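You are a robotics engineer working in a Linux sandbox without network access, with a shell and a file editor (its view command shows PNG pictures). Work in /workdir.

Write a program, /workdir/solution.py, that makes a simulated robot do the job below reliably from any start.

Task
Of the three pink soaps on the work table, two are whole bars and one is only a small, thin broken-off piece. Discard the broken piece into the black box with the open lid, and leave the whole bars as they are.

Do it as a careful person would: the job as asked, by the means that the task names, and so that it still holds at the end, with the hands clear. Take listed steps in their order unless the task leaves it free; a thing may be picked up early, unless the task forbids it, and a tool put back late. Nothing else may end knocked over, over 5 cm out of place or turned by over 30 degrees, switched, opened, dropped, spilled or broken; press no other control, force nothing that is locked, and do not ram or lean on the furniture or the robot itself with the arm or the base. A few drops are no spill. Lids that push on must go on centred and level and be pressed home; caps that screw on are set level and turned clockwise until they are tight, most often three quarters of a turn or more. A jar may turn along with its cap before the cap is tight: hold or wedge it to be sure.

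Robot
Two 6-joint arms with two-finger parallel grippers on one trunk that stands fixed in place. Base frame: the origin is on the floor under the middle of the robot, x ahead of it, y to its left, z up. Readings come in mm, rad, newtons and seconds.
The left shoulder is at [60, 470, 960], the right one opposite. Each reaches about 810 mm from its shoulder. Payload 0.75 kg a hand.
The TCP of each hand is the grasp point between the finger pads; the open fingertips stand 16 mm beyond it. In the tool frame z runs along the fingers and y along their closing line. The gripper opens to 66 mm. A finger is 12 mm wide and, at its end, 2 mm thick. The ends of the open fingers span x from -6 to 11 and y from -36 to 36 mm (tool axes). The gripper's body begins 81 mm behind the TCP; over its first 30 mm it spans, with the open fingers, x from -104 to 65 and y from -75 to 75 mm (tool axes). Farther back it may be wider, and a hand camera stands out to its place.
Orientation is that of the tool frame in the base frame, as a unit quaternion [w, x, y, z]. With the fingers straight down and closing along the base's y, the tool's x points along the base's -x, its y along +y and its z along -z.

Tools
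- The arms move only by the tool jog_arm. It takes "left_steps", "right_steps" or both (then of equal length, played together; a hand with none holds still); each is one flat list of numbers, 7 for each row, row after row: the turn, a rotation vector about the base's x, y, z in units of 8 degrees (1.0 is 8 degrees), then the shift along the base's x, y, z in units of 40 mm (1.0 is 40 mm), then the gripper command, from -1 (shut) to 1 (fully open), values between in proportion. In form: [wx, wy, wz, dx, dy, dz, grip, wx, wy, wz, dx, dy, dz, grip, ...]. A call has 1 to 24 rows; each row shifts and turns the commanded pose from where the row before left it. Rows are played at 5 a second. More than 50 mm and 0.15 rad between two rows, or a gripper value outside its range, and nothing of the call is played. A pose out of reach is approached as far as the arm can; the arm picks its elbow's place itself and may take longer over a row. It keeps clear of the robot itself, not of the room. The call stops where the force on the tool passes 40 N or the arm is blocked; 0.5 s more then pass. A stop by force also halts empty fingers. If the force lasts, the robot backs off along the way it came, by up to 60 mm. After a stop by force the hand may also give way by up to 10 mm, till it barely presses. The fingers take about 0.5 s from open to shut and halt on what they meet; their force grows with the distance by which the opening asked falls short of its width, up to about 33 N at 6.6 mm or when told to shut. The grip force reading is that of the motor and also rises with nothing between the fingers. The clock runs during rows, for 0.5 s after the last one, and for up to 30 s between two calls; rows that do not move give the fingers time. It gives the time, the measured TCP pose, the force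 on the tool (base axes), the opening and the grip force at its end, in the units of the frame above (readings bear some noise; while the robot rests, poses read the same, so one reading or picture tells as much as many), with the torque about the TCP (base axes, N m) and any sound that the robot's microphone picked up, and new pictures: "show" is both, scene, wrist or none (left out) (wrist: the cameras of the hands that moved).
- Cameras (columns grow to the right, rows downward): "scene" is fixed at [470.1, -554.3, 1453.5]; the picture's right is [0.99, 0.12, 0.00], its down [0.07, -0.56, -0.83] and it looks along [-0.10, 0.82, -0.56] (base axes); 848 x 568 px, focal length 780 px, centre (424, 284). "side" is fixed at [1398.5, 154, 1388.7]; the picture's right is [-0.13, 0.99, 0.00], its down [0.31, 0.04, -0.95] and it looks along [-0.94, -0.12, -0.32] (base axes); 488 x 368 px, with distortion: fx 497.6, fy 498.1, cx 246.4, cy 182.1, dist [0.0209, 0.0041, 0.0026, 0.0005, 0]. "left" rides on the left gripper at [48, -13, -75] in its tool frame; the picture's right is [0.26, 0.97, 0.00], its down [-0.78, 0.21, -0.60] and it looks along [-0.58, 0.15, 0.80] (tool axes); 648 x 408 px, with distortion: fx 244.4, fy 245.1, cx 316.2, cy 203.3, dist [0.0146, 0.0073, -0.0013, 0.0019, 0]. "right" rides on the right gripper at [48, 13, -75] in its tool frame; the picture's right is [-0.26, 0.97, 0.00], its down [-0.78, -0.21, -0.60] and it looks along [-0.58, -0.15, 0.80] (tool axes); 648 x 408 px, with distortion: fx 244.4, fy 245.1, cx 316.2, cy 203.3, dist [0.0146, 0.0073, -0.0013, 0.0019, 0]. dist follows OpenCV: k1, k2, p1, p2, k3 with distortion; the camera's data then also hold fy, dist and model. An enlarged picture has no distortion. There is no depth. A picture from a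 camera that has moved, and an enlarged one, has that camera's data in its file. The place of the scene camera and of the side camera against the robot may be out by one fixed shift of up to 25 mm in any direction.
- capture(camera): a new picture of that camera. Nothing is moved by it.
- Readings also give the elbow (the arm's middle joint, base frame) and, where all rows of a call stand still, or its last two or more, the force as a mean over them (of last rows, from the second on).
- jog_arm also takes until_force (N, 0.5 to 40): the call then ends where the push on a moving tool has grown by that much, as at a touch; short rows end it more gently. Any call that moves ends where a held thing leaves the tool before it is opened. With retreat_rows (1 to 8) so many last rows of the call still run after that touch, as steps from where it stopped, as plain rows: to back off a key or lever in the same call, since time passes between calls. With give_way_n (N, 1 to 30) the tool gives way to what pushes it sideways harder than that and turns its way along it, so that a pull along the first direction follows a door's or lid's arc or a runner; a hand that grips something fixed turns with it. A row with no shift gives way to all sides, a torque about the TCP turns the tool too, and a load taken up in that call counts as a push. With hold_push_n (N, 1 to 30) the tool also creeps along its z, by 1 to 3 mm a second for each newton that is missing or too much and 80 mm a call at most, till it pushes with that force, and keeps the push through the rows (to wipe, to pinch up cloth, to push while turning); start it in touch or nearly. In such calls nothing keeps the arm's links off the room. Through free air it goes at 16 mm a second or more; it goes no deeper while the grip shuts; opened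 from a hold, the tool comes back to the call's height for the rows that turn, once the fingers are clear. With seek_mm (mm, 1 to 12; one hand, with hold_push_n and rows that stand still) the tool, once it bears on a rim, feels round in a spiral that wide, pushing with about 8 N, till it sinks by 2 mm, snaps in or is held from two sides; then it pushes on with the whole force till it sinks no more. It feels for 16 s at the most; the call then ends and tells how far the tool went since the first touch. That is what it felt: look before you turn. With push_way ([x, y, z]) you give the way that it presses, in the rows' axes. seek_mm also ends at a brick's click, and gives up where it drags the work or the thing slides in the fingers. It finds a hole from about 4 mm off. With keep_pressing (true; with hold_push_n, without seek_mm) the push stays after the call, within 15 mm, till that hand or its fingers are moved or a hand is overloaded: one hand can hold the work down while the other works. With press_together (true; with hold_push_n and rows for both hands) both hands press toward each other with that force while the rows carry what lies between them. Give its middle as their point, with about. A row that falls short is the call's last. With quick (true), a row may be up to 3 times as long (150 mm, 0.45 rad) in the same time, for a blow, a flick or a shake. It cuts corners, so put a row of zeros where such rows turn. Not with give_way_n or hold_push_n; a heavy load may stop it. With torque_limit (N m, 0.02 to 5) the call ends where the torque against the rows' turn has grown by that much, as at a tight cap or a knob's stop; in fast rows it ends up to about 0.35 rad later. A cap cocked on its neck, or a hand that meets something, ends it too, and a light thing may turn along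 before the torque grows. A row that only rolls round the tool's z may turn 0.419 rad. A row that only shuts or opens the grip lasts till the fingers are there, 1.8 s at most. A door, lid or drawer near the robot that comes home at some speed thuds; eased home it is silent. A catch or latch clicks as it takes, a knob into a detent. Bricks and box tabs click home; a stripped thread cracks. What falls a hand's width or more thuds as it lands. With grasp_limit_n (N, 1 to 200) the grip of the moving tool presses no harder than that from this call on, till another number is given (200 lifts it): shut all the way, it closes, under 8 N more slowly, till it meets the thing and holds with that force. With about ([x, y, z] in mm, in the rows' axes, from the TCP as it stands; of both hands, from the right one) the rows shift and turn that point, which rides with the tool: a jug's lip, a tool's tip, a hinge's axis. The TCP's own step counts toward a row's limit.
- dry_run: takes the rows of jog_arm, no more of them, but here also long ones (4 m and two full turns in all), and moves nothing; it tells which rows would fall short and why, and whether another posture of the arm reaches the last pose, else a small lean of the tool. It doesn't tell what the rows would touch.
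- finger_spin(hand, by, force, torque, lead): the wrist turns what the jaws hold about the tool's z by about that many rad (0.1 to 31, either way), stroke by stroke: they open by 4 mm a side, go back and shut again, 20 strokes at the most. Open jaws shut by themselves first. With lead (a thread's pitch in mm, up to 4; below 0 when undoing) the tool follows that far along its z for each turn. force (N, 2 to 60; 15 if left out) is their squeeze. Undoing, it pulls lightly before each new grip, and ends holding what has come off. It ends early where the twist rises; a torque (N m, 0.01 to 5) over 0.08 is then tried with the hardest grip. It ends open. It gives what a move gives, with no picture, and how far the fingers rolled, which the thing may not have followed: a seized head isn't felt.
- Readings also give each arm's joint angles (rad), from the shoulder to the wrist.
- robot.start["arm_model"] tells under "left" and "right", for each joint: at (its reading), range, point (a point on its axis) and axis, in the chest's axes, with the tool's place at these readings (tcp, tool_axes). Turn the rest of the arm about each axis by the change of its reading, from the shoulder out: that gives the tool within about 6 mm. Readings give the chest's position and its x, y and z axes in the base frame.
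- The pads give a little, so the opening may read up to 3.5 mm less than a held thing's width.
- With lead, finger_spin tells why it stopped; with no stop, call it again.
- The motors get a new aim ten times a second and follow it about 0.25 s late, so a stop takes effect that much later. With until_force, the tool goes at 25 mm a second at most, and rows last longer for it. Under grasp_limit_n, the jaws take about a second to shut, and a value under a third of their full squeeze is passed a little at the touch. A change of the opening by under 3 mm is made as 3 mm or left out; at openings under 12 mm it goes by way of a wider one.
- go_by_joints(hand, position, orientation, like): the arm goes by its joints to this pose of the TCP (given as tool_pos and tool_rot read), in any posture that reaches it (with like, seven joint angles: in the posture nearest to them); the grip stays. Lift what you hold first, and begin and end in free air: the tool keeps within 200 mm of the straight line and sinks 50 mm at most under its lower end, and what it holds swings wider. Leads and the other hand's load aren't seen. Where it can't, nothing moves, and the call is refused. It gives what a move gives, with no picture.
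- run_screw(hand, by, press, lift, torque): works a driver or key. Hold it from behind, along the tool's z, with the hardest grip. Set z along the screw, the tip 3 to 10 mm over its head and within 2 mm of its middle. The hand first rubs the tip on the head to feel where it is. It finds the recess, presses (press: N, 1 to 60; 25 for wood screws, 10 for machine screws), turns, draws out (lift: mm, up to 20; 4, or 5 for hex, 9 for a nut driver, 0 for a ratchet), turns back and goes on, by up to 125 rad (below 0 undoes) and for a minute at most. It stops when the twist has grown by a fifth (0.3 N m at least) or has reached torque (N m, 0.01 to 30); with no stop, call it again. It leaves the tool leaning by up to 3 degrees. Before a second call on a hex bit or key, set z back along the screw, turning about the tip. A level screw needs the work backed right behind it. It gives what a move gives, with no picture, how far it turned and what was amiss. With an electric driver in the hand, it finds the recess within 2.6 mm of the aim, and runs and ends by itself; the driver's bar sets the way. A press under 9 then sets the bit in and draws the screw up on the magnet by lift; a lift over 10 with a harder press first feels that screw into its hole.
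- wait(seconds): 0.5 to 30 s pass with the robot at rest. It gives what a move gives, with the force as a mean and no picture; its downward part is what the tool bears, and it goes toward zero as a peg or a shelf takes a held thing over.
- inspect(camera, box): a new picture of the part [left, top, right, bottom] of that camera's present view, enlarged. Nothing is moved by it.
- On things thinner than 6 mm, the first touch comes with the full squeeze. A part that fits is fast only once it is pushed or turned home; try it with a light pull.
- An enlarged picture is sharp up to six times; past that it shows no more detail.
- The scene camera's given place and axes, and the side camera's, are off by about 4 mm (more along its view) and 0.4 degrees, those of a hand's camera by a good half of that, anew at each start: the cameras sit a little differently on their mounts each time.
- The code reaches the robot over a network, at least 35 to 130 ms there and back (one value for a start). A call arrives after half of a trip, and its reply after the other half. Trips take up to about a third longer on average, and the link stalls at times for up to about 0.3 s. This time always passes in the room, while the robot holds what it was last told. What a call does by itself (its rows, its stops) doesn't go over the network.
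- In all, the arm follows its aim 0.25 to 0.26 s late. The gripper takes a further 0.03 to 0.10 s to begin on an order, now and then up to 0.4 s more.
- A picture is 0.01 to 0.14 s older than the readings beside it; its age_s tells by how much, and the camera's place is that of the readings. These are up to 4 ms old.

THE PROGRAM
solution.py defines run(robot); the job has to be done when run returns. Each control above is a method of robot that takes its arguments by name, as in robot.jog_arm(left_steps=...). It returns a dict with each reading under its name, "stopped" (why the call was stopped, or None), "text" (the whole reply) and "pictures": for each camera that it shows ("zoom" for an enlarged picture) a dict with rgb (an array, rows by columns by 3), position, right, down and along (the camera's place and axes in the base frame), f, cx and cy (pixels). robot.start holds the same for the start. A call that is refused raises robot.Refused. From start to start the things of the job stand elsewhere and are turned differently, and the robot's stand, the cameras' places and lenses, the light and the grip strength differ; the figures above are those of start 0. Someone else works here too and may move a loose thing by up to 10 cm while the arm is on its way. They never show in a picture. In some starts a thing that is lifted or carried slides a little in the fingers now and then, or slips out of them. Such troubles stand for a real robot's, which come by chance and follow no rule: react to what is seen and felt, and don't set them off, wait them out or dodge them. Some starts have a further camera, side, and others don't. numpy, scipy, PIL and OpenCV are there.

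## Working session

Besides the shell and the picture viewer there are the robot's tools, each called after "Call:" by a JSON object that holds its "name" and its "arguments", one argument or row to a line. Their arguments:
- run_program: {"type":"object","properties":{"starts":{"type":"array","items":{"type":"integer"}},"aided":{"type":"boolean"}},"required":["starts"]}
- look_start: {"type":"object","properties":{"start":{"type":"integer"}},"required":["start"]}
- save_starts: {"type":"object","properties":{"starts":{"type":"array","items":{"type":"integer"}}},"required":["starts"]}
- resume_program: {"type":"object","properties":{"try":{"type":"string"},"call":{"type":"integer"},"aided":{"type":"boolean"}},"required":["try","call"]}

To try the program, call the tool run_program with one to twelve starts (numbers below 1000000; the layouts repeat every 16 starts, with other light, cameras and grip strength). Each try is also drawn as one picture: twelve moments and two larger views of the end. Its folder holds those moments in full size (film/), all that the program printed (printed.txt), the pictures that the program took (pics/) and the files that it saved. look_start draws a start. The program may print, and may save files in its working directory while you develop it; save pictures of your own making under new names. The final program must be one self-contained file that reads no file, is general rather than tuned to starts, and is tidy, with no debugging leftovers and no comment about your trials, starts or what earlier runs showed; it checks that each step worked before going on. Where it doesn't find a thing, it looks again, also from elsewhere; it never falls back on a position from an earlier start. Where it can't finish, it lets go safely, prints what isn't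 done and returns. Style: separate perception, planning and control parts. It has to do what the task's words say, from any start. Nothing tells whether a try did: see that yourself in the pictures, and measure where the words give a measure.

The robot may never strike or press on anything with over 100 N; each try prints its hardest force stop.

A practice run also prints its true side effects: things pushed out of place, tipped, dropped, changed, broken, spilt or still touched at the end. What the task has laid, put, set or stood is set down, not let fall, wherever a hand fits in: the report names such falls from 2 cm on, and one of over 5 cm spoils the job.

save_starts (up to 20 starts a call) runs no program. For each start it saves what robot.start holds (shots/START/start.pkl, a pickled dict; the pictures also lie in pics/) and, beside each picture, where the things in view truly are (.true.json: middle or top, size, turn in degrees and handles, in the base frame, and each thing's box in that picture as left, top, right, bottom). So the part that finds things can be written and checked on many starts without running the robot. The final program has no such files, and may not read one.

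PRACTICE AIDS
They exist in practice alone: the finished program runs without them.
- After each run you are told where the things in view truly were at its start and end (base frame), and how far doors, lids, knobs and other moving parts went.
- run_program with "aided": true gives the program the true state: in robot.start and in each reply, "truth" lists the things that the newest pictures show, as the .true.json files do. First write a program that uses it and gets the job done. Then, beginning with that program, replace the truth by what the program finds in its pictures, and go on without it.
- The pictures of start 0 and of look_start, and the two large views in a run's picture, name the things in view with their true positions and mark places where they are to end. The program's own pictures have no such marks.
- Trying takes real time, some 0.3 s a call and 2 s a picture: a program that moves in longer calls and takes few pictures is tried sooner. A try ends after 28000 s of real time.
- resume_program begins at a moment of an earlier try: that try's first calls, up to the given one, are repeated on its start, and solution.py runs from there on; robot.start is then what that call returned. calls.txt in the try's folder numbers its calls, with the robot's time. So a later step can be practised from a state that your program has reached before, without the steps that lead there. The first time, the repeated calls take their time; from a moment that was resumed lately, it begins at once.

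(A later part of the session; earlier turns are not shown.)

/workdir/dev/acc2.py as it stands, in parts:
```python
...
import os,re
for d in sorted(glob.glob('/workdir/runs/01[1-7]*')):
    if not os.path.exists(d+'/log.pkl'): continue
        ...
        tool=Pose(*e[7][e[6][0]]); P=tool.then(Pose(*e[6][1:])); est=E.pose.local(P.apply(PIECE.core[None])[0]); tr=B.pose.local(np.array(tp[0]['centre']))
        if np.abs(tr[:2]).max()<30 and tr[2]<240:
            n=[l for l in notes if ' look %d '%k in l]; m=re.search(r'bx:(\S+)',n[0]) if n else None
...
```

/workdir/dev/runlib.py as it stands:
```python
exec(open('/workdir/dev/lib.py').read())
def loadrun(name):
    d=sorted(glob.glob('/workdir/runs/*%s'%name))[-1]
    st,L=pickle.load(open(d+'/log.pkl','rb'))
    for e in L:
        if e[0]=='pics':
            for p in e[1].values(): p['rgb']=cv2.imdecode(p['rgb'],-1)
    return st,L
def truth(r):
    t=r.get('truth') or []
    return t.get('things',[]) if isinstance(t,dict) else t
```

Call:
{"name": "run_program", "arguments": {
  "starts": [327453,61,58,53,60,63,65,67,52,64,54,83],
  "aided": true
}}

```text
start 327453: the program ran to its end; ended at 85 s after 57 calls; force stops 0; side effects: none; picture: runs/021_start327453/film.png
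truly, at the start (base frame, mm): soap end middle [424.0, 28.0, 847.0], turned -154.0 degrees; cotton pad box middle [525.0, 34.0, 891.0], turned 112.0 degrees; cotton pad box lid middle [504.0, 25.0, 984.0], turned to 80.0 degrees (shut 0.0, open 80.0); soap bar middle [400.0, -70.0, 858.0], turned 160.0 degrees; soap bar middle [400.0, 180.0, 858.0], turned 90.0 degrees; sewing machine stitch length dial middle [570.0, 285.0, 950.0], turned to 0.0 degrees (shut 0.0, open 120.0); sewing machine crank middle [630.0, 217.0, 1040.0], turned to -0.0 degrees (shut 0.0, open 360.0)
truly, at the end (base frame, mm): soap end middle [523.0, 13.0, 867.0], turned -28.0 degrees; cotton pad box middle [526.0, 34.0, 891.0], turned 111.0 degrees; soap bar middle [400.0, 180.0, 858.0], turned 90.0 degrees; sewing machine stitch length dial middle [570.0, 285.0, 950.0], turned to 0.0 degrees (shut 0.0, open 120.0); sewing machine crank middle [630.0, 217.0, 1040.0], turned to -0.0 degrees (shut 0.0, open 360.0); soap bar middle [400.0, -70.0, 858.0], turned 160.0 degrees; linen napkin middle [519.0, -429.0, 852.0], its own corners [[659.0, -558.0, 853.0], [649.0, -298.0, 853.0], [386.0, -304.0, 853.0], [396.0, -564.0, 853.0]], 100% lying open; cotton pad box lid middle [505.0, 26.0, 984.0], turned to 80.0 degrees (shut 0.0, open 80.0); presser foot middle [634.0, 536.0, 1060.0], slid to 0.0 (shut 0.0, open 25.0); thread spool middle [370.0, 620.0, 865.0], turned 90.0 degrees
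truly, parts that move: cotton pad box lid turns from 0 (shut) to 80 (open) degrees: 80 at the start, 80 to 80 on the way, 80 at the end; sewing machine stitch length dial turns from 0 (shut) to 120 (open) degrees: 0 at the start, 0 to 0 on the way, 0 at the end; sewing machine crank turns from 0 (shut) to 360 (open) degrees: -0 at the start, -0 to -0 on the way, -0 at the end; presser foot slides from 0 (shut) to 25 (open) mm: 0 at the start, 0 to 0 on the way, 0 at the end; work table notions top drawer slides from 0 (shut) to 350 (open) mm: 0 at the start, 0 to 0 on the way, 0 at the end; needle bar slides from 0 (shut) to 22 (open) mm: 0 at the start, 0 to 0 on the way, 0 at the end
[84 s] Done: the broken piece lies in the box, and the hands are clear.

start 61: the program ran to its end; ended at 84 s after 55 calls; force stops 0; side effects: none; picture: runs/021_start61/film.png
truly, at the start (base frame, mm): soap end middle [424.0, 28.0, 847.0], turned -154.0 degrees; cotton pad box middle [525.0, 34.0, 891.0], turned 112.0 degrees; cotton pad box lid middle [504.0, 25.0, 984.0], turned to 80.0 degrees (shut 0.0, open 80.0); soap bar middle [400.0, -70.0, 858.0], turned 160.0 degrees; soap bar middle [400.0, 180.0, 858.0], turned 90.0 degrees; sewing machine crank middle [630.0, 217.0, 1040.0], turned to -0.0 degrees (shut 0.0, open 360.0); sewing machine stitch length dial middle [570.0, 285.0, 950.0], turned to 0.0 degrees (shut 0.0, open 120.0)
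truly, at the end (base frame, mm): soap end middle [511.0, 48.0, 851.0], turned 139.0 degrees; cotton pad box middle [526.0, 34.0, 891.0], turned 112.0 degrees; soap bar middle [400.0, 180.0, 858.0], turned 90.0 degrees; sewing machine stitch length dial middle [570.0, 285.0, 950.0], turned to 0.0 degrees (shut 0.0, open 120.0); sewing machine crank middle [630.0, 217.0, 1040.0], turned to -0.0 degrees (shut 0.0, open 360.0); soap bar middle [400.0, -70.0, 858.0], turned 160.0 degrees; linen napkin middle [519.0, -429.0, 852.0], its own corners [[659.0, -558.0, 853.0], [649.0, -298.0, 853.0], [386.0, -304.0, 853.0], [396.0, -564.0, 853.0]], 100% lying open; cotton pad box lid middle [505.0, 25.0, 984.0], turned to 80.0 degrees (shut 0.0, open 80.0); presser foot middle [634.0, 536.0, 1060.0], slid to 0.0 (shut 0.0, open 25.0); thread spool middle [370.0, 620.0, 865.0], turned 90.0 degrees
truly, parts that move: cotton pad box lid turns from 0 (shut) to 80 (open) degrees: 80 at the start, 80 to 80 on the way, 80 at the end; sewing machine crank turns from 0 (shut) to 360 (open) degrees: -0 at the start, -0 to -0 on the way, -0 at the end; sewing machine stitch length dial turns from 0 (shut) to 120 (open) degrees: 0 at the start, 0 to 0 on the way, 0 at the end; presser foot slides from 0 (shut) to 25 (open) mm: 0 at the start, 0 to 0 on the way, 0 at the end; needle bar slides from 0 (shut) to 22 (open) mm: 0 at the start, 0 to 0 on the way, 0 at the end; work table notions top drawer slides from 0 (shut) to 350 (open) mm: 0 at the start, 0 to 0 on the way, 0 at the end
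[84 s] Done: the broken piece lies in the box, and the hands are clear.

start 58: the program ran to its end; ended at 76 s after 49 calls; force stops 0; side effects: none; picture: runs/021_start58/film.png
truly, at the start (base frame, mm): soap end middle [368.0, 43.0, 847.0], turned -125.0 degrees; cotton pad box middle [528.0, -94.0, 891.0], turned 125.0 degrees; cotton pad box lid middle [509.0, -107.0, 984.0], turned to 80.0 degrees (shut 0.0, open 80.0); soap bar middle [400.0, -70.0, 858.0], turned 160.0 degrees; soap bar middle [400.0, 180.0, 858.0], turned 90.0 degrees; sewing machine crank middle [630.0, 217.0, 1040.0], turned to -0.0 degrees (shut 0.0, open 360.0); sewing machine stitch length dial middle [570.0, 285.0, 950.0], turned to 0.0 degrees (shut 0.0, open 120.0)
truly, at the end (base frame, mm): cotton pad box middle [528.0, -94.0, 891.0], turned 125.0 degrees; soap bar middle [400.0, 180.0, 858.0], turned 90.0 degrees; sewing machine stitch length dial middle [570.0, 285.0, 950.0], turned to 0.0 degrees (shut 0.0, open 120.0); cotton pad box lid middle [509.0, -107.0, 984.0], turned to 80.0 degrees (shut 0.0, open 80.0); sewing machine crank middle [630.0, 217.0, 1040.0], turned to -0.0 degrees (shut 0.0, open 360.0); soap bar middle [400.0, -70.0, 858.0], turned 160.0 degrees; linen napkin middle [519.0, -429.0, 852.0], its own corners [[659.0, -558.0, 853.0], [649.0, -298.0, 853.0], [386.0, -304.0, 853.0], [396.0, -564.0, 853.0]], 100% lying open; thread spool middle [370.0, 620.0, 865.0], turned 90.0 degrees; presser foot middle [634.0, 536.0, 1060.0], slid to 0.0 (shut 0.0, open 25.0); needle bar middle [612.0, 536.0, 955.0], slid to 0.0 (shut 0.0, open 22.0)
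truly, parts that move: cotton pad box lid turns from 0 (shut) to 80 (open) degrees: 80 at the start, 80 to 80 on the way, 80 at the end; sewing machine crank turns from 0 (shut) to 360 (open) degrees: -0 at the start, -0 to -0 on the way, -0 at the end; sewing machine stitch length dial turns from 0 (shut) to 120 (open) degrees: 0 at the start, 0 to 0 on the way, 0 at the end; presser foot slides from 0 (shut) to 25 (open) mm: 0 at the start, 0 to 0 on the way, 0 at the end; needle bar slides from 0 (shut) to 22 (open) mm: 0 at the start, 0 to 0 on the way, 0 at the end; work table notions top drawer slides from 0 (shut) to 350 (open) mm: 0 at the start, 0 to 0 on the way, 0 at the end
[76 s] Done: the broken piece lies in the box, and the hands are clear.

start 53: the program ran to its end; ended at 80 s after 49 calls; force stops 0; side effects: none; picture: runs/021_start53/film.png
truly, at the start (base frame, mm): soap end middle [366.0, 25.0, 847.0], turned 21.0 degrees; cotton pad box middle [562.0, -22.0, 891.0], turned 155.0 degrees; soap bar middle [400.0, -120.0, 858.0], turned 160.0 degrees; soap bar middle [400.0, 130.0, 858.0], turned 90.0 degrees; cotton pad box lid middle [552.0, -43.0, 984.0], turned to 80.0 degrees (shut 0.0, open 80.0); sewing machine stitch length dial middle [570.0, 235.0, 950.0], turned to 0.0 degrees (shut 0.0, open 120.0); sewing machine crank middle [630.0, 167.0, 1040.0], turned to -0.0 degrees (shut 0.0, open 360.0)
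truly, at the end (base frame, mm): soap end middle [563.0, -6.0, 867.0], turned 154.0 degrees; cotton pad box middle [562.0, -22.0, 891.0], turned 155.0 degrees; soap bar middle [400.0, 130.0, 858.0], turned 90.0 degrees; soap bar middle [400.0, -120.0, 858.0], turned 160.0 degrees; sewing machine stitch length dial middle [570.0, 235.0, 950.0], turned to 0.0 degrees (shut 0.0, open 120.0); thread spool middle [370.0, 570.0, 865.0], turned 90.0 degrees; sewing machine crank middle [630.0, 167.0, 1040.0], turned to -0.0 degrees (shut 0.0, open 360.0); linen napkin middle [519.0, -479.0, 852.0], its own corners [[659.0, -608.0, 853.0], [649.0, -348.0, 853.0], [386.0, -354.0, 853.0], [396.0, -614.0, 853.0]], 100% lying open; cotton pad box lid middle [552.0, -43.0, 984.0], turned to 80.0 degrees (shut 0.0, open 80.0); presser foot middle [634.0, 486.0, 1060.0], slid to 0.0 (shut 0.0, open 25.0); needle bar middle [612.0, 486.0, 955.0], slid to 0.0 (shut 0.0, open 22.0)
truly, parts that move: cotton pad box lid turns from 0 (shut) to 80 (open) degrees: 80 at the start, 80 to 80 on the way, 80 at the end; sewing machine stitch length dial turns from 0 (shut) to 120 (open) degrees: 0 at the start, 0 to 0 on the way, 0 at the end; sewing machine crank turns from 0 (shut) to 360 (open) degrees: -0 at the start, -0 to -0 on the way, -0 at the end; presser foot slides from 0 (shut) to 25 (open) mm: 0 at the start, 0 to 0 on the way, 0 at the end; needle bar slides from 0 (shut) to 22 (open) mm: 0 at the start, 0 to 0 on the way, 0 at the end; work table notions top drawer slides from 0 (shut) to 350 (open) mm: 0 at the start, 0 to 0 on the way, 0 at the end
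[80 s] Done: the broken piece lies in the box, and the hands are clear.

start 60: the program ran to its end; ended at 131 s after 72 calls; force stops 0; side effects: none; picture: runs/021_start60/film.png
truly, at the start (base frame, mm): soap end middle [470.0, 61.0, 847.0], turned -19.0 degrees; cotton pad box middle [599.0, 0.0, 891.0], turned 35.0 degrees; soap bar middle [450.0, -70.0, 858.0], turned 160.0 degrees; soap bar middle [450.0, 180.0, 858.0], turned 90.0 degrees; cotton pad box lid middle [586.0, 19.0, 984.0], turned to 80.0 degrees (shut 0.0, open 80.0); sewing machine stitch length dial middle [620.0, 285.0, 950.0], turned to 0.0 degrees (shut 0.0, open 120.0); sewing machine crank middle [680.0, 217.0, 1040.0], turned to -0.0 degrees (shut 0.0, open 360.0)
truly, at the end (base frame, mm): soap end middle [581.0, -5.0, 860.0], turned -108.0 degrees; cotton pad box middle [599.0, 1.0, 891.0], turned 35.0 degrees; soap bar middle [450.0, 180.0, 858.0], turned 90.0 degrees; sewing machine stitch length dial middle [620.0, 285.0, 950.0], turned to 0.0 degrees (shut 0.0, open 120.0); soap bar middle [450.0, -70.0, 858.0], turned 160.0 degrees; sewing machine crank middle [680.0, 217.0, 1040.0], turned to -0.0 degrees (shut 0.0, open 360.0); linen napkin middle [569.0, -429.0, 852.0], its own corners [[709.0, -558.0, 853.0], [699.0, -298.0, 853.0], [436.0, -304.0, 853.0], [446.0, -564.0, 853.0]], 100% lying open; thread spool middle [420.0, 620.0, 865.0], turned 90.0 degrees
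truly, parts that move: cotton pad box lid turns from 0 (shut) to 80 (open) degrees: 80 at the start, 80 to 80 on the way, 80 at the end; sewing machine stitch length dial turns from 0 (shut) to 120 (open) degrees: 0 at the start, 0 to 0 on the way, 0 at the end; sewing machine crank turns from 0 (shut) to 360 (open) degrees: -0 at the start, -0 to -0 on the way, -0 at the end; work table notions top drawer slides from 0 (shut) to 350 (open) mm: 0 at the start, 0 to 0 on the way, 0 at the end
[35 s] Setback: the piece is no longer where it was.
[90 s] Setback: there is less room than was planned for.
[131 s] Done: the broken piece lies in the box, and the hands are clear.

start 63: the program ran to its end; ended at 100 s after 60 calls; force stops 0; side effects: none; picture: runs/021_start63/film.png
truly, at the start (base frame, mm): soap end middle [531.0, 64.0, 847.0], turned -172.0 degrees; cotton pad box middle [549.0, -84.0, 891.0], turned 40.0 degrees; cotton pad box lid middle [534.0, -67.0, 984.0], turned to 80.0 degrees (shut 0.0, open 80.0); soap bar middle [400.0, -70.0, 858.0], turned 160.0 degrees; soap bar middle [400.0, 180.0, 858.0], turned 90.0 degrees; sewing machine crank middle [630.0, 217.0, 1040.0], turned to -0.0 degrees (shut 0.0, open 360.0); sewing machine stitch length dial middle [570.0, 285.0, 950.0], turned to 0.0 degrees (shut 0.0, open 120.0)
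truly, at the end (base frame, mm): cotton pad box middle [550.0, -85.0, 891.0], turned 40.0 degrees; soap bar middle [400.0, 180.0, 858.0], turned 90.0 degrees; sewing machine stitch length dial middle [570.0, 285.0, 950.0], turned to 0.0 degrees (shut 0.0, open 120.0); sewing machine crank middle [630.0, 217.0, 1040.0], turned to -0.0 degrees (shut 0.0, open 360.0); cotton pad box lid middle [535.0, -68.0, 984.0], turned to 80.0 degrees (shut 0.0, open 80.0); soap bar middle [400.0, -70.0, 858.0], turned 160.0 degrees; linen napkin middle [519.0, -429.0, 852.0], its own corners [[659.0, -558.0, 853.0], [649.0, -298.0, 853.0], [386.0, -304.0, 853.0], [396.0, -564.0, 853.0]], 100% lying open; thread spool middle [370.0, 620.0, 865.0], turned 90.0 degrees; presser foot middle [634.0, 536.0, 1060.0], slid to 0.0 (shut 0.0, open 25.0)
truly, parts that move: cotton pad box lid turns from 0 (shut) to 80 (open) degrees: 80 at the start, 80 to 80 on the way, 80 at the end; sewing machine crank turns from 0 (shut) to 360 (open) degrees: -0 at the start, -0 to -0 on the way, -0 at the end; sewing machine stitch length dial turns from 0 (shut) to 120 (open) degrees: 0 at the start, 0 to 0 on the way, 0 at the end; presser foot slides from 0 (shut) to 25 (open) mm: 0 at the start, 0 to 0 on the way, 0 at the end; work table notions top drawer slides from 0 (shut) to 350 (open) mm: 0 at the start, 0 to 0 on the way, 0 at the end; needle bar slides from 0 (shut) to 22 (open) mm: 0 at the start, 0 to 0 on the way, 0 at the end
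[100 s] Done: the broken piece lies in the box, and the hands are clear.

start 65: the program ran to its end; ended at 97 s after 57 calls; force stops 0; side effects: none; picture: runs/021_start65/film.png
truly, at the start (base frame, mm): soap end middle [504.0, 0.0, 847.0], turned 19.0 degrees; cotton pad box middle [523.0, -99.0, 891.0], turned 23.0 degrees; cotton pad box lid middle [514.0, -78.0, 984.0], turned to 80.0 degrees (shut 0.0, open 80.0); soap bar middle [400.0, -70.0, 858.0], turned 160.0 degrees; soap bar middle [400.0, 180.0, 858.0], turned 90.0 degrees; sewing machine crank middle [630.0, 217.0, 1040.0], turned to -0.0 degrees (shut 0.0, open 360.0); sewing machine stitch length dial middle [570.0, 285.0, 950.0], turned to 0.0 degrees (shut 0.0, open 120.0); linen napkin middle [519.0, -429.0, 852.0], its own corners [[659.0, -558.0, 853.0], [649.0, -298.0, 853.0], [386.0, -304.0, 853.0], [396.0, -564.0, 853.0]], 100% lying open
truly, at the end (base frame, mm): cotton pad box middle [523.0, -99.0, 891.0], turned 23.0 degrees; soap bar middle [400.0, 180.0, 858.0], turned 90.0 degrees; sewing machine stitch length dial middle [570.0, 285.0, 950.0], turned to 0.0 degrees (shut 0.0, open 120.0); cotton pad box lid middle [514.0, -78.0, 984.0], turned to 80.0 degrees (shut 0.0, open 80.0); sewing machine crank middle [630.0, 217.0, 1040.0], turned to -0.0 degrees (shut 0.0, open 360.0); soap bar middle [400.0, -70.0, 858.0], turned 160.0 degrees; linen napkin middle [519.0, -429.0, 852.0], its own corners [[659.0, -558.0, 853.0], [649.0, -298.0, 853.0], [386.0, -304.0, 853.0], [396.0, -564.0, 853.0]], 100% lying open; thread spool middle [370.0, 620.0, 865.0], turned 90.0 degrees; presser foot middle [634.0, 536.0, 1060.0], slid to 0.0 (shut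 0.0, open 25.0); needle bar middle [612.0, 536.0, 955.0], slid to 0.0 (shut 0.0, open 22.0)
truly, parts that move: cotton pad box lid turns from 0 (shut) to 80 (open) degrees: 80 at the start, 80 to 80 on the way, 80 at the end; sewing machine crank turns from 0 (shut) to 360 (open) degrees: -0 at the start, -0 to -0 on the way, -0 at the end; sewing machine stitch length dial turns from 0 (shut) to 120 (open) degrees: 0 at the start, 0 to 0 on the way, 0 at the end; presser foot slides from 0 (shut) to 25 (open) mm: 0 at the start, 0 to 0 on the way, 0 at the end; needle bar slides from 0 (shut) to 22 (open) mm: 0 at the start, 0 to 0 on the way, 0 at the end; work table notions top drawer slides from 0 (shut) to 350 (open) mm: 0 at the start, 0 to 0 on the way, 0 at the end
[97 s] Done: the broken piece lies in the box, and the hands are clear.

start 67: the program ran to its end; ended at 79 s after 53 calls; force stops 0; side effects: none; picture: runs/021_start67/film.png
truly, at the start (base frame, mm): soap end middle [408.0, 116.0, 847.0], turned 47.0 degrees; cotton pad box middle [618.0, 159.0, 891.0], turned 15.0 degrees; soap bar middle [450.0, 230.0, 858.0], turned 90.0 degrees; cotton pad box lid middle [612.0, 181.0, 984.0], turned to 80.0 degrees (shut 0.0, open 80.0); sewing machine stitch length dial middle [620.0, 335.0, 950.0], turned to 0.0 degrees (shut 0.0, open 120.0); sewing machine crank middle [680.0, 267.0, 1040.0], turned to -0.0 degrees (shut 0.0, open 360.0); soap bar middle [450.0, -20.0, 858.0], turned 160.0 degrees; linen napkin middle [569.0, -379.0, 852.0], its own corners [[709.0, -508.0, 853.0], [699.0, -248.0, 853.0], [436.0, -254.0, 853.0], [446.0, -514.0, 853.0]], 100% lying open
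truly, at the end (base frame, mm): soap end middle [628.0, 150.0, 851.0], turned -78.0 degrees; cotton pad box middle [618.0, 159.0, 891.0], turned 15.0 degrees; soap bar middle [450.0, 230.0, 858.0], turned 90.0 degrees; cotton pad box lid middle [612.0, 181.0, 984.0], turned to 80.0 degrees (shut 0.0, open 80.0); sewing machine stitch length dial middle [620.0, 335.0, 950.0], turned to 0.0 degrees (shut 0.0, open 120.0); linen napkin middle [569.0, -379.0, 852.0], its own corners [[709.0, -508.0, 853.0], [699.0, -248.0, 853.0], [436.0, -254.0, 853.0], [446.0, -514.0, 853.0]], 100% lying open; sewing machine crank middle [680.0, 267.0, 1040.0], turned to -0.0 degrees (shut 0.0, open 360.0); soap bar middle [450.0, -20.0, 858.0], turned 160.0 degrees
truly, parts that move: cotton pad box lid turns from 0 (shut) to 80 (open) degrees: 80 at the start, 80 to 80 on the way, 80 at the end; sewing machine stitch length dial turns from 0 (shut) to 120 (open) degrees: 0 at the start, 0 to 0 on the way, 0 at the end; sewing machine crank turns from 0 (shut) to 360 (open) degrees: -0 at the start, -0 to -0 on the way, -0 at the end; work table notions top drawer slides from 0 (shut) to 350 (open) mm: 0 at the start, 0 to 0 on the way, 0 at the end; presser foot slides from 0 (shut) to 25 (open) mm: 0 at the start, 0 to 0 on the way, 0 at the end; needle bar slides from 0 (shut) to 22 (open) mm: 0 at the start, 0 to 0 on the way, 0 at the end
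[79 s] Done: the broken piece lies in the box, and the hands are clear.

start 52: the program ran to its end; ended at 148 s after 86 calls; force stops 0; side effects: none; picture: runs/021_start52/film.png
truly, at the start (base frame, mm): soap end middle [559.0, 101.0, 847.0], turned 55.0 degrees; cotton pad box middle [605.0, -91.0, 891.0], turned -74.0 degrees; thread spool middle [420.0, 675.0, 865.0], turned 90.0 degrees; thread spool middle [420.0, 620.0, 865.0], turned 90.0 degrees; soap bar middle [450.0, -70.0, 858.0], turned 160.0 degrees; cotton pad box lid middle [627.0, -85.0, 984.0], turned to 80.0 degrees (shut 0.0, open 80.0); winder crank middle [616.0, 843.0, 950.0], turned to -0.0 degrees (shut 0.0, open 360.0); soap bar middle [450.0, 180.0, 858.0], turned 90.0 degrees; presser foot middle [684.0, 536.0, 1060.0], slid to 0.0 (shut 0.0, open 25.0)
truly, at the end (base frame, mm): cotton pad box middle [604.0, -91.0, 891.0], turned -74.0 degrees; soap bar middle [450.0, 180.0, 858.0], turned 90.0 degrees; sewing machine stitch length dial middle [620.0, 285.0, 950.0], turned to 0.0 degrees (shut 0.0, open 120.0); soap bar middle [450.0, -70.0, 858.0], turned 160.0 degrees; sewing machine crank middle [680.0, 217.0, 1040.0], turned to -0.0 degrees (shut 0.0, open 360.0); linen napkin middle [569.0, -429.0, 852.0], its own corners [[709.0, -558.0, 853.0], [699.0, -298.0, 853.0], [436.0, -304.0, 853.0], [446.0, -564.0, 853.0]], 100% lying open
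truly, parts that move: cotton pad box lid turns from 0 (shut) to 80 (open) degrees: 80 at the start, 79.9 to 80 on the way, 79.9 at the end; winder crank turns from 0 (shut) to 360 (open) degrees: -0 at the start, -0 to -0 on the way, -0 at the end; presser foot slides from 0 (shut) to 25 (open) mm: 0 at the start, 0 to 0 on the way, 0 at the end; sewing machine stitch length dial turns from 0 (shut) to 120 (open) degrees: 0 at the start, 0 to 0 on the way, 0 at the end; sewing machine crank turns from 0 (shut) to 360 (open) degrees: -0 at the start, -0 to -0 on the way, -0 at the end; work table notions top drawer slides from 0 (shut) to 350 (open) mm: 0 at the start, 0 to 0 on the way, 0 at the end; needle bar slides from 0 (shut) to 22 (open) mm: 0 at the start, 0 to 0 on the way, 0 at the end
[30 s] Setback: the piece is no longer where it was.
[67 s] Setback: the arm was stopped: stopped in row 7 (left hand): the held thing left the tool; the commanded pose is now the measured one.
[148 s] Done: the broken piece lies in the box, and the hands are clear.

start 64: the program ran to its end; ended at 99 s after 56 calls; force stops 0; side effects: none; picture: runs/021_start64/film.png
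truly, at the start (base frame, mm): soap end middle [385.0, 154.0, 847.0], turned -123.0 degrees; cotton pad box middle [570.0, -34.0, 891.0], turned 24.0 degrees; soap bar middle [400.0, -20.0, 858.0], turned 160.0 degrees; soap bar middle [400.0, 230.0, 858.0], turned 90.0 degrees; cotton pad box lid middle [561.0, -13.0, 984.0], turned to 80.0 degrees (shut 0.0, open 80.0); sewing machine crank middle [630.0, 267.0, 1040.0], turned to -0.0 degrees (shut 0.0, open 360.0); sewing machine stitch length dial middle [570.0, 335.0, 950.0], turned to 0.0 degrees (shut 0.0, open 120.0)
truly, at the end (base frame, mm): soap end middle [590.0, -33.0, 866.0], turned 32.0 degrees; cotton pad box middle [571.0, -34.0, 891.0], turned 24.0 degrees; soap bar middle [400.0, 230.0, 858.0], turned 90.0 degrees; sewing machine stitch length dial middle [570.0, 335.0, 950.0], turned to 0.0 degrees (shut 0.0, open 120.0); sewing machine crank middle [630.0, 267.0, 1040.0], turned to -0.0 degrees (shut 0.0, open 360.0); linen napkin middle [519.0, -379.0, 852.0], its own corners [[659.0, -508.0, 853.0], [649.0, -248.0, 853.0], [386.0, -254.0, 853.0], [396.0, -514.0, 853.0]], 100% lying open; soap bar middle [400.0, -20.0, 858.0], turned 160.0 degrees
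truly, parts that move: cotton pad box lid turns from 0 (shut) to 80 (open) degrees: 80 at the start, 80 to 80 on the way, 80 at the end; sewing machine crank turns from 0 (shut) to 360 (open) degrees: -0 at the start, -0 to -0 on the way, -0 at the end; sewing machine stitch length dial turns from 0 (shut) to 120 (open) degrees: 0 at the start, 0 to 0 on the way, 0 at the end; work table notions top drawer slides from 0 (shut) to 350 (open) mm: 0 at the start, 0 to 0 on the way, 0 at the end
[98 s] Done: the broken piece lies in the box, and the hands are clear.

start 54: the program ran to its end; ended at 85 s after 58 calls; force stops 0; side effects: none; picture: runs/021_start54/film.png
truly, at the start (base frame, mm): soap end middle [496.0, 205.0, 847.0], turned -152.0 degrees; cotton pad box middle [563.0, 25.0, 891.0], turned 25.0 degrees; soap bar middle [400.0, 30.0, 858.0], turned 160.0 degrees; soap bar middle [400.0, 280.0, 858.0], turned 90.0 degrees; cotton pad box lid middle [553.0, 46.0, 984.0], turned to 80.0 degrees (shut 0.0, open 80.0); sewing machine crank middle [630.0, 317.0, 1040.0], turned to -0.0 degrees (shut 0.0, open 360.0); sewing machine stitch length dial middle [570.0, 385.0, 950.0], turned to 0.0 degrees (shut 0.0, open 120.0)
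truly, at the end (base frame, mm): soap end middle [569.0, 30.0, 851.0], turned 5.0 degrees; cotton pad box middle [562.0, 27.0, 891.0], turned 25.0 degrees; soap bar middle [400.0, 280.0, 858.0], turned 90.0 degrees; sewing machine stitch length dial middle [570.0, 385.0, 950.0], turned to 0.0 degrees (shut 0.0, open 120.0); sewing machine crank middle [630.0, 317.0, 1040.0], turned to -0.0 degrees (shut 0.0, open 360.0); linen napkin middle [519.0, -329.0, 852.0], its own corners [[659.0, -458.0, 853.0], [649.0, -198.0, 853.0], [386.0, -204.0, 853.0], [396.0, -464.0, 853.0]], 100% lying open; cotton pad box lid middle [553.0, 48.0, 984.0], turned to 79.9 degrees (shut 0.0, open 80.0); soap bar middle [400.0, 30.0, 858.0], turned 160.0 degrees
truly, parts that move: cotton pad box lid turns from 0 (shut) to 80 (open) degrees: 80 at the start, 79.9 to 80 on the way, 79.9 at the end; sewing machine crank turns from 0 (shut) to 360 (open) degrees: -0 at the start, -0 to -0 on the way, -0 at the end; sewing machine stitch length dial turns from 0 (shut) to 120 (open) degrees: 0 at the start, 0 to 0 on the way, 0 at the end; work table notions top drawer slides from 0 (shut) to 350 (open) mm: 0 at the start, 0 to 0 on the way, 0 at the end; needle bar slides from 0 (shut) to 22 (open) mm: 0 at the start, 0 to 0 on the way, 0 at the end
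[85 s] Done: the broken piece lies in the box, and the hands are clear.

start 83: the program ran to its end; ended at 79 s after 55 calls; force stops 0; side effects: none; picture: runs/021_start83/film.png
truly, at the start (base frame, mm): soap end middle [408.0, 116.0, 847.0], turned 47.0 degrees; cotton pad box middle [618.0, 159.0, 891.0], turned 15.0 degrees; soap bar middle [450.0, 230.0, 858.0], turned 90.0 degrees; cotton pad box lid middle [612.0, 181.0, 984.0], turned to 80.0 degrees (shut 0.0, open 80.0); soap bar middle [450.0, -20.0, 858.0], turned 160.0 degrees; sewing machine stitch length dial middle [620.0, 335.0, 950.0], turned to 0.0 degrees (shut 0.0, open 120.0); sewing machine crank middle [680.0, 267.0, 1040.0], turned to -0.0 degrees (shut 0.0, open 360.0); linen napkin middle [569.0, -379.0, 852.0], its own corners [[709.0, -508.0, 853.0], [699.0, -248.0, 853.0], [436.0, -254.0, 853.0], [446.0, -514.0, 853.0]], 100% lying open
truly, at the end (base frame, mm): cotton pad box middle [617.0, 159.0, 891.0], turned 15.0 degrees; soap bar middle [450.0, 230.0, 858.0], turned 90.0 degrees; cotton pad box lid middle [612.0, 181.0, 984.0], turned to 80.0 degrees (shut 0.0, open 80.0); sewing machine stitch length dial middle [620.0, 335.0, 950.0], turned to 0.0 degrees (shut 0.0, open 120.0); linen napkin middle [569.0, -379.0, 852.0], its own corners [[709.0, -508.0, 853.0], [699.0, -248.0, 853.0], [436.0, -254.0, 853.0], [446.0, -514.0, 853.0]], 100% lying open; sewing machine crank middle [680.0, 267.0, 1040.0], turned to -0.0 degrees (shut 0.0, open 360.0); soap bar middle [450.0, -20.0, 858.0], turned 160.0 degrees
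truly, parts that move: cotton pad box lid turns from 0 (shut) to 80 (open) degrees: 80 at the start, 80 to 80 on the way, 80 at the end; sewing machine stitch length dial turns from 0 (shut) to 120 (open) degrees: 0 at the start, 0 to 0 on the way, 0 at the end; sewing machine crank turns from 0 (shut) to 360 (open) degrees: -0 at the start, -0 to -0 on the way, -0 at the end; work table notions top drawer slides from 0 (shut) to 350 (open) mm: 0 at the start, 0 to 0 on the way, 0 at the end; presser foot slides from 0 (shut) to 25 (open) mm: 0 at the start, 0 to 0 on the way, 0 at the end; needle bar slides from 0 (shut) to 22 (open) mm: 0 at the start, 0 to 0 on the way, 0 at the end
[79 s] Done: the broken piece lies in the box, and the hands are clear.
```

```bash
cd /workdir && sed -i "s|glob.glob('/workdir/runs/01\[1-7\]\*')|glob.glob('/workdir/runs/'+sys.argv[1])|; s|tr\[2\]<240|tr[2]<250|" dev/acc2.py && python dev/acc2.py '021*'; echo; grep -v settle runs/021_start60/notes.txt | cut -c1-200; echo; grep -v settle runs/021_start52/notes.txt | cut -c1-200
```

```text
021_start327453 l true [ 13.1 -12.9 207. ] err(true-est) [ 0.4 -1.5 -1.3] tilt tool 67 piece 83/94 cam up sight 0.49/0.22 doubt  3.6
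021_start52 l true [-13.9  -8.5 116. ] err(true-est) [ 0.1 -2.3  0.5] tilt tool 69 piece 68/113 cam up sight 0.68/0.15 doubt  1.7
021_start53 r true [  4.1 -13.5 208. ] err(true-est) [ 0.2 -1.8 -2.3] tilt tool 67 piece 88/89 cam up sight 0.47/0.24 doubt  2.7
021_start54 l true [ -0.7  -6.3 215. ] err(true-est) [ 3.2  3.  -4.1] tilt tool 82 piece 86/86 cam up sight 0.08/0.10 doubt  3.3
021_start58 r true [  3.9 -10.1 219. ] err(true-est) [-2.5 -0.1  5.6] tilt tool 55 piece 73/73 cam up sight 0.65/0.16 doubt  2.2
021_start60 r true [-16.8  -6.6 122. ] err(true-est) [ 0.4  1.7 -0.7] tilt tool 66 piece 87/92 cam up sight 0.41/0.17 doubt  1.4
021_start61 l true [  7.8 -12.8 209. ] err(true-est) [-2.8 -2.1 -2.4] tilt tool 64 piece 83/94 cam up sight 0.46/0.30 doubt  3.2
021_start63 l true [ -2.5 -12.3 208. ] err(true-est) [ 0.6 -2.2 -3. ] tilt tool 70 piece 82/95 cam up sight 0.09/0.23 doubt  2.5
021_start64 l true [ -4.8 -13.2 220. ] err(true-est) [ 0.4 -2.7 -1.7] tilt tool 85 piece 88/75 cam up sight 0.14/0.31 doubt  3.5
021_start65 l true [ -6.9 -11.2 210. ] err(true-est) [ 0.6 -1.2 -0.6] tilt tool 69 piece 79/100 cam up sight 0.51/0.21 doubt  2.5
021_start67 l true [  1.3 -10.7 219. ] err(true-est) [-1.1 -0.1 -0.2] tilt tool 78 piece 79/79 cam up sight 0.23/0.27 doubt  4.2
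021_start83 l true [-11.6 -12.4 223. ] err(true-est) [-1.6 -1.   1.6] tilt tool 80 piece 77/80 cam up sight 0.45/0.23 doubt  4.1

   0.0 look 0 s - 0.8s new ['bar 1', 'bar 2', 'box', 'piece'] gone [] pe:0.97 bx:0.49 wit sc doubt 
   0.0 look 0 s - 0.2s new ['machine'] gone [] pe:0.78 bx:0.60 me:0.26 wit scsi doubt 
   0.0 look 0 l - 0.1s new [] gone [] pe:0.97 bx:0.40 me:0.20 wit lescsi doubt 6.9 6.9
   0.0 look 0 r - 0.1s new [] gone [] pe:0.00 bx:0.46 me:0.00 wit leriscsi doubt 6.1 6.1
   0.0 route 0.0s left True len 190 clr 40.00
   3.9 route 0.0s right True len 240 clr 40.00
   7.7 look 1 sslr T 6.9s new [] gone [] pe:0.97/0.78/0.87/1.00 bx:0.49/0.61/0.49/0.63 me:0.08/0.23/0.40/0.43 wit leriscsi doubt 4.8 5.0 5.0 4.9
   7.7 grasp 1.0s left cost 0.45 open 51 tilt 23 cam up rel [ 6.5  0.3 18.4] str 0.91 clr 20.64
   7.7 grasp 0.6s right cost 2.65 open 51 tilt 27 cam up rel [-8.9  1.5 19. ] str 0.95 clr 10.00
   7.7 release 1.6s left cost 5.96 open 31 tilt 71 cam down rel [ -6.8   1.9 218. ] str 0.93 clr 15.37
   7.7 release 1.3s right cost 3.56 open 31 tilt 79 cam down rel [-23.8 -16.2 123.2] str 0.91 clr 8.41
   7.7 choose 4.5s right 6.22 direct
  20.8 set_opening 0.0s right 51.00 51.00
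  20.8 route 0.0s right True len 459 clr 30.92
  29.2 look 2 sr - 0.2s new [] gone [] pe:0.98/0.94 bx:0.49/0.03 me:0.08/0.00 wit leriscsi doubt 1.2 1.5
  31.8 look 3 sr - 0.2s new [] gone [] pe:0.98/0.95 bx:0.49/0.03 me:0.08/0.00 wit leriscsi doubt 1.0 1.3
  34.7 look 4 sr - 0.4s new ['piece'] gone [] pe:0.51/0.35 bx:0.46/0.00 me:0.08/0.00 wit leriscsi doubt 2.1 1.3
  34.7 PRINT Setback: the piece is no longer where it was.
  40.2 set_opening 0.0s right 66.00 66.00
  40.2 route 0.0s right True len 428 clr 40.00
  48.6 look 5 sslr T 5.6s new [] gone [] pe:0.89/0.71/0.00/0.00 bx:0.49/0.61/0.46/0.63 me:0.10/0.21/0.41/0.48 wit leriscsi doubt 4.3 4.5 4.7 4.6
  48.6 grasp 0.4s left cost 0.02 open 51 tilt 2 cam down rel [-1.2  0.1 17.8] str 0.86 clr 40.00
  48.6 grasp 0.3s right cost 0.56 open 51 tilt 28 cam down rel [-5.4  0.1 19.5] str 0.88 clr 35.23
  48.6 release 2.3s left cost 4.74 open 31 tilt 85 cam up rel [-10.3   0.8 221.5] str 0.90 clr 14.03
  48.6 release 1.3s right cost 3.95 open 31 tilt 71 cam up rel [-26.2 -15.9 120.6] str 0.90 clr 8.21
  48.6 choose 4.4s right 4.51 direct
  60.2 set_opening 0.0s right 51.00 51.00
  60.2 route 0.0s right True len 446 clr 40.00
  65.2 look 6 sr - 0.2s new [] gone [] pe:0.90/0.87 bx:0.49/0.07 me:0.10/0.10 wit leriscsi doubt 1.8 2.0
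  68.4 look 7 sr - 0.2s new [] gone [] pe:0.66/0.86 bx:0.49/0.02 me:0.10/0.04 wit leriscsi doubt 1.1 1.5
  71.0 look 8 sr - 0.2s new [] gone [] pe:0.46/0.85 bx:0.49/0.00 me:0.10/0.01 wit leriscsi doubt 0.8 1.4
  73.4 look 9 sr - 0.2s new [] gone [] pe:0.31/0.69 bx:0.49/0.00 me:0.09/0.02 wit leriscsi doubt 0.7 1.4
  75.2 set_opening 0.0s right 0.00 30.20
  78.2 look 10 sr - 0.2s new [] gone ['piece'] bx:0.48/0.05 me:0.09/0.10 wit leriscsi doubt 1.9
  78.2 route 0.7s right True len 246 clr 21.91
  90.0 load [ 0.5  0.  14.3] -> [ 6.1  1.1 11.8] turned [-0.5 -0.5 -0.1]
  90.0 look 11 sr - 0.2s new [] gone [] bx:0.49/0.16 me:0.09/0.25 wit leriscsi doubt 3.4
  90.0 PRINT Setback: there is less room than was planned for.
  91.2 look 12 sslr T 4.5s new [] gone [] bx:0.49/0.58/0.47/0.20 me:0.09/0.22/0.40/0.27 wit leriscsi doubt 4.1 2.9
  91.2 release 1.3s right cost 5.63 open 32 tilt 65 cam up rel [-28.9 -16.6 121.8] str 0.91 clr 8.62
  91.2 route 0.0s right True len 18 clr 36.92
  99.2 look 13 sr - 0.2s new [] gone [] bx:0.49/0.34 me:0.09/0.13 wit leriscsi doubt 2.0
 102.4 look 14 sr - 0.2s new [] gone [] bx:0.45/0.23 me:0.09/0.12 wit leriscsi doubt 1.7
 104.9 look 15 sr - 0.2s new [] gone [] bx:0.43/0.21 me:0.09/0.10 wit leriscsi doubt 1.5
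 107.3 look 16 sr - 0.2s new [] gone [] bx:0.41/0.17 me:0.10/0.11 wit leriscsi doubt 1.4
 109.0 set_opening 0.0s right 43.70 43.20
 112.4 set_opening 0.0s right 66.00 66.00
 113.2 look 17 sr T 2.0s new [] gone [] bx:0.48/0.41 me:0.09/0.12 wit leriscsi doubt 1.5
 113.2 pink_in_box 0.0s right 76.00 of 612
 113.2 viewpoint 0.2s left 42 5.60 [ 456.5   92.  1046.4]
 113.2 viewpoint 0.2s right 42 1.20 [ 581.8  -34.3 1076.3]
 113.2 route 0.4s right True len 117 clr 25.52
 119.2 look 18 sr T 1.6s new [] gone [] bx:0.49/0.66 me:0.09/0.31 wit leriscsi doubt 1.9
 119.2 pink_in_box 0.0s right 588.00 of 3828
 119.2 pink_in_box 0.0s right 588.00 of 3828
 119.2 route 0.0s right True len 424 clr 40.00
 130.8 look 19 sslr T 5.4s new [] gone [] bx:0.49/0.61/0.46/0.64 me:0.09/0.21/0.41/0.44 wit leriscsi doubt 3.9 3.9
 130.8 PRINT Done: the broken piece lies in the box, and the hands are clear.

   0.0 look 0 s - 1.5s new ['bar 1', 'box', 'piece', 'machine'] gone [] pe:0.31 bx:0.73 me:0.14 wit sc doubt 
   0.0 look 0 s - 0.2s new ['bar 2'] gone [] pe:0.67 bx:0.42 me:0.29 wit scsi doubt 
   0.0 look 0 l - 0.1s new [] gone [] pe:0.00 bx:0.00 me:-0.06 wit scsi doubt 12.6 12.4
   0.0 look 0 r - 0.1s new [] gone [] pe:0.00 bx:0.74 me:0.00 wit riscsi doubt 7.9 7.6
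   0.0 route 0.0s left True len 376 clr 40.00
   5.7 route 0.0s right True len 205 clr 40.00
   9.3 look 1 sslr T 7.1s new [] gone [] pe:0.33/0.72/0.99/1.00 bx:0.75/0.45/0.62/0.79 me:0.19/0.37/0.42/0.57 wit leriscsi doubt 6.0 6.1 4.9 4.5
   9.3 grasp 0.4s left cost 0.76 open 51 tilt 24 cam down rel [ 5.   0.4 19.4] str 0.89 clr 13.84
   9.3 grasp 0.1s right cost 8.60 open 66 tilt 51 cam down rel [ 0.5  9.6 18.2] str 0.97 clr 2.89
   9.3 release 1.3s left cost 4.88 open 31 tilt 82 cam up rel [-26.5 -15.6 122.3] str 0.93 clr 7.90
   9.3 release 1.9s right cost 0.91 open 46 tilt 46 cam up rel [  0.4 -16.9 126.3] str 0.87 clr 17.60
   9.3 choose 3.8s left 5.64 direct
  22.2 set_opening 0.0s left 51.00 51.00
  22.2 route 0.0s left True len 408 clr 35.83
  26.8 look 2 sl - 0.2s new [] gone [] pe:0.35/0.97 bx:0.75/0.00 me:0.21/0.00 wit leriscsi doubt 1.9 2.2
  29.9 look 3 sl - 0.4s new ['piece'] gone [] pe:1.00/0.25 bx:0.74/0.00 me:0.20/0.00 wit leriscsi doubt 2.5 2.2
  29.9 PRINT Setback: the piece is no longer where it was.
  31.9 set_opening 0.0s left 66.00 65.90
  31.9 route 0.0s left True len 439 clr 28.53
  36.8 look 4 sslr T 5.6s new [] gone [] pe:1.00/0.98/1.00/1.00 bx:0.73/0.43/0.58/0.77 me:0.21/0.40/0.45/0.55 wit leriscsi doubt 4.7 4.8 4.1 3.9
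  36.8 grasp 0.6s left cost 0.85 open 51 tilt 35 cam down rel [ 7.  -0.1 19.3] str 0.89 clr 31.43
  36.8 grasp 0.1s right cost 15354.54 open 66 tilt 31 cam up rel [ 4.5 10.2 20.8] str 0.96 clr 0.11
  36.8 release 1.2s left cost 4.59 open 31 tilt 71 cam up rel [-27.4 -17.9 122.2] str 0.94 clr 9.73
  36.8 release 2.0s right cost 0.79 open 46 tilt 46 cam down rel [  0.3 -15.9 128.9] str 0.88 clr 14.41
  36.8 choose 3.8s left 5.43 direct
  47.9 set_opening 0.0s left 51.00 51.00
  47.9 route 0.0s left True len 440 clr 40.00
  52.6 look 5 sl - 0.3s new [] gone [] pe:0.99/0.88 bx:0.76/0.61 me:0.19/0.00 wit leriscsi doubt 1.3 1.5
  55.0 look 6 sl - 0.2s new [] gone [] pe:0.98/0.92 bx:0.78/0.60 me:0.20/0.00 wit leriscsi doubt 1.0 1.3
  58.1 look 7 sl - 0.3s new [] gone [] pe:0.81/0.89 bx:0.77/0.45 me:0.18/0.00 wit leriscsi doubt 0.9 1.2
  60.7 look 8 sl - 0.3s new [] gone [] pe:0.45/0.89 bx:0.77/0.37 me:0.18/0.00 wit leriscsi doubt 0.8 1.2
  63.1 look 9 sl - 0.3s new [] gone [] pe:0.29/0.85 bx:0.77/0.33 me:0.18/0.00 wit leriscsi doubt 0.7 1.1
  64.9 set_opening 0.0s left 0.00 30.10
  67.4 PRINT Setback: the arm was stopped: stopped in row 7 (left hand): the held thing left the tool; the commanded pose is now the measured one.
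  69.0 set_opening 0.0s left 66.00 65.90
  69.7 look 10 sl T 2.3s new ['piece'] gone [] pe:0.92/0.76 bx:0.79/0.68 me:0.17/0.00 wit leriscsi doubt 1.1 1.2
  69.7 route 0.0s left True len 446 clr 40.00
  77.2 look 11 sslr T 5.7s new [] gone [] pe:0.99/0.26/0.98/0.78 bx:0.76/0.41/0.63/0.74 me:0.16/0.40/0.46/0.59 wit leriscsi doubt 3.5 3.6 3.6 3.4
  77.2 grasp 0.7s left cost 2.01 open 51 tilt 44 cam down rel [10.2 -0.7 18.7] str 0.92 clr 12.07
  77.2 grasp 0.2s right cost 6.95 open 43 tilt 44 cam down rel [ 8.1  2.8 19.6] str 0.97 clr 8.36
  77.2 release 1.3s left cost 5.07 open 31 tilt 69 cam up rel [-23.2 -14.8 120.7] str 0.96 clr 7.57
  77.2 release 2.4s right cost 0.69 open 31 tilt 45 cam up rel [ -0.4 -15.6 120.1] str 0.87 clr 14.10
  77.2 choose 4.6s left 7.08 direct
  89.2 set_opening 0.0s left 51.00 51.00
  89.2 route 0.0s left True len 482 clr 40.00
  94.4 look 12 sl - 0.3s new [] gone [] pe:0.90/0.81 bx:0.80/0.48 me:0.16/0.01 wit leriscsi doubt 1.4 1.5
  96.8 look 13 sl - 0.3s new [] gone [] pe:0.89/0.81 bx:0.80/0.55 me:0.17/0.00 wit leriscsi doubt 1.2 1.4
  99.9 look 14 sl - 0.2s new [] gone [] pe:0.78/0.77 bx:0.79/0.38 me:0.17/0.00 wit leriscsi doubt 1.1 1.2
 102.5 look 15 sl - 0.2s new [] gone [] pe:0.47/0.74 bx:0.79/0.25 me:0.17/0.00 wit leriscsi doubt 0.9 1.1
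 106.0 look 16 sl - 0.2s new [] gone [] pe:0.28/0.70 bx:0.81/0.25 me:0.17/0.00 wit leriscsi doubt 0.8 1.0
 107.7 set_opening 0.0s left 0.00 30.40
 110.7 look 17 sl - 0.2s new [] gone ['piece'] bx:0.81/0.14 me:0.17/0.00 wit leriscsi doubt 1.4
 110.7 route 0.9s left True len 148 clr 35.43
 123.0 load [ 3.3  0.  16.1] -> [ 1.4 -1.3 16.9] turned [-0.1 -0.7 -0. ]
 123.0 look 18 sl - 0.2s new [] gone [] bx:0.79/0.27 me:0.17/0.00 wit leriscsi doubt 1.8
 125.9 look 19 sl - 0.2s new [] gone [] bx:0.73/0.08 me:0.16/0.00 wit leriscsi doubt 1.8
 128.4 look 20 sl - 0.2s new [] gone [] bx:0.68/0.10 me:0.16/0.00 wit leriscsi doubt 1.8
 130.8 look 21 sl - 0.2s new [] gone [] bx:0.68/0.15 me:0.15/0.00 wit leriscsi doubt 1.7
 132.5 set_opening 0.0s left 43.90 44.00
 136.1 set_opening 0.0s left 66.00 65.90
 136.8 look 22 sl T 1.8s new [] gone [] bx:0.74/0.36 me:0.16/0.00 wit leriscsi doubt 1.5
 136.8 pink_in_box 0.0s left 332.00 of 1680
 136.8 pink_in_box 0.0s left 332.00 of 1680
 136.8 route 0.0s left True len 505 clr 30.07
 147.9 look 23 sslr T 5.4s new [] gone [] bx:0.74/0.42/0.59/0.78 me:0.17/0.40/0.45/0.57 wit leriscsi doubt 4.4 3.2
 147.9 PRINT Done: the broken piece lies in the box, and the hands are clear.
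```

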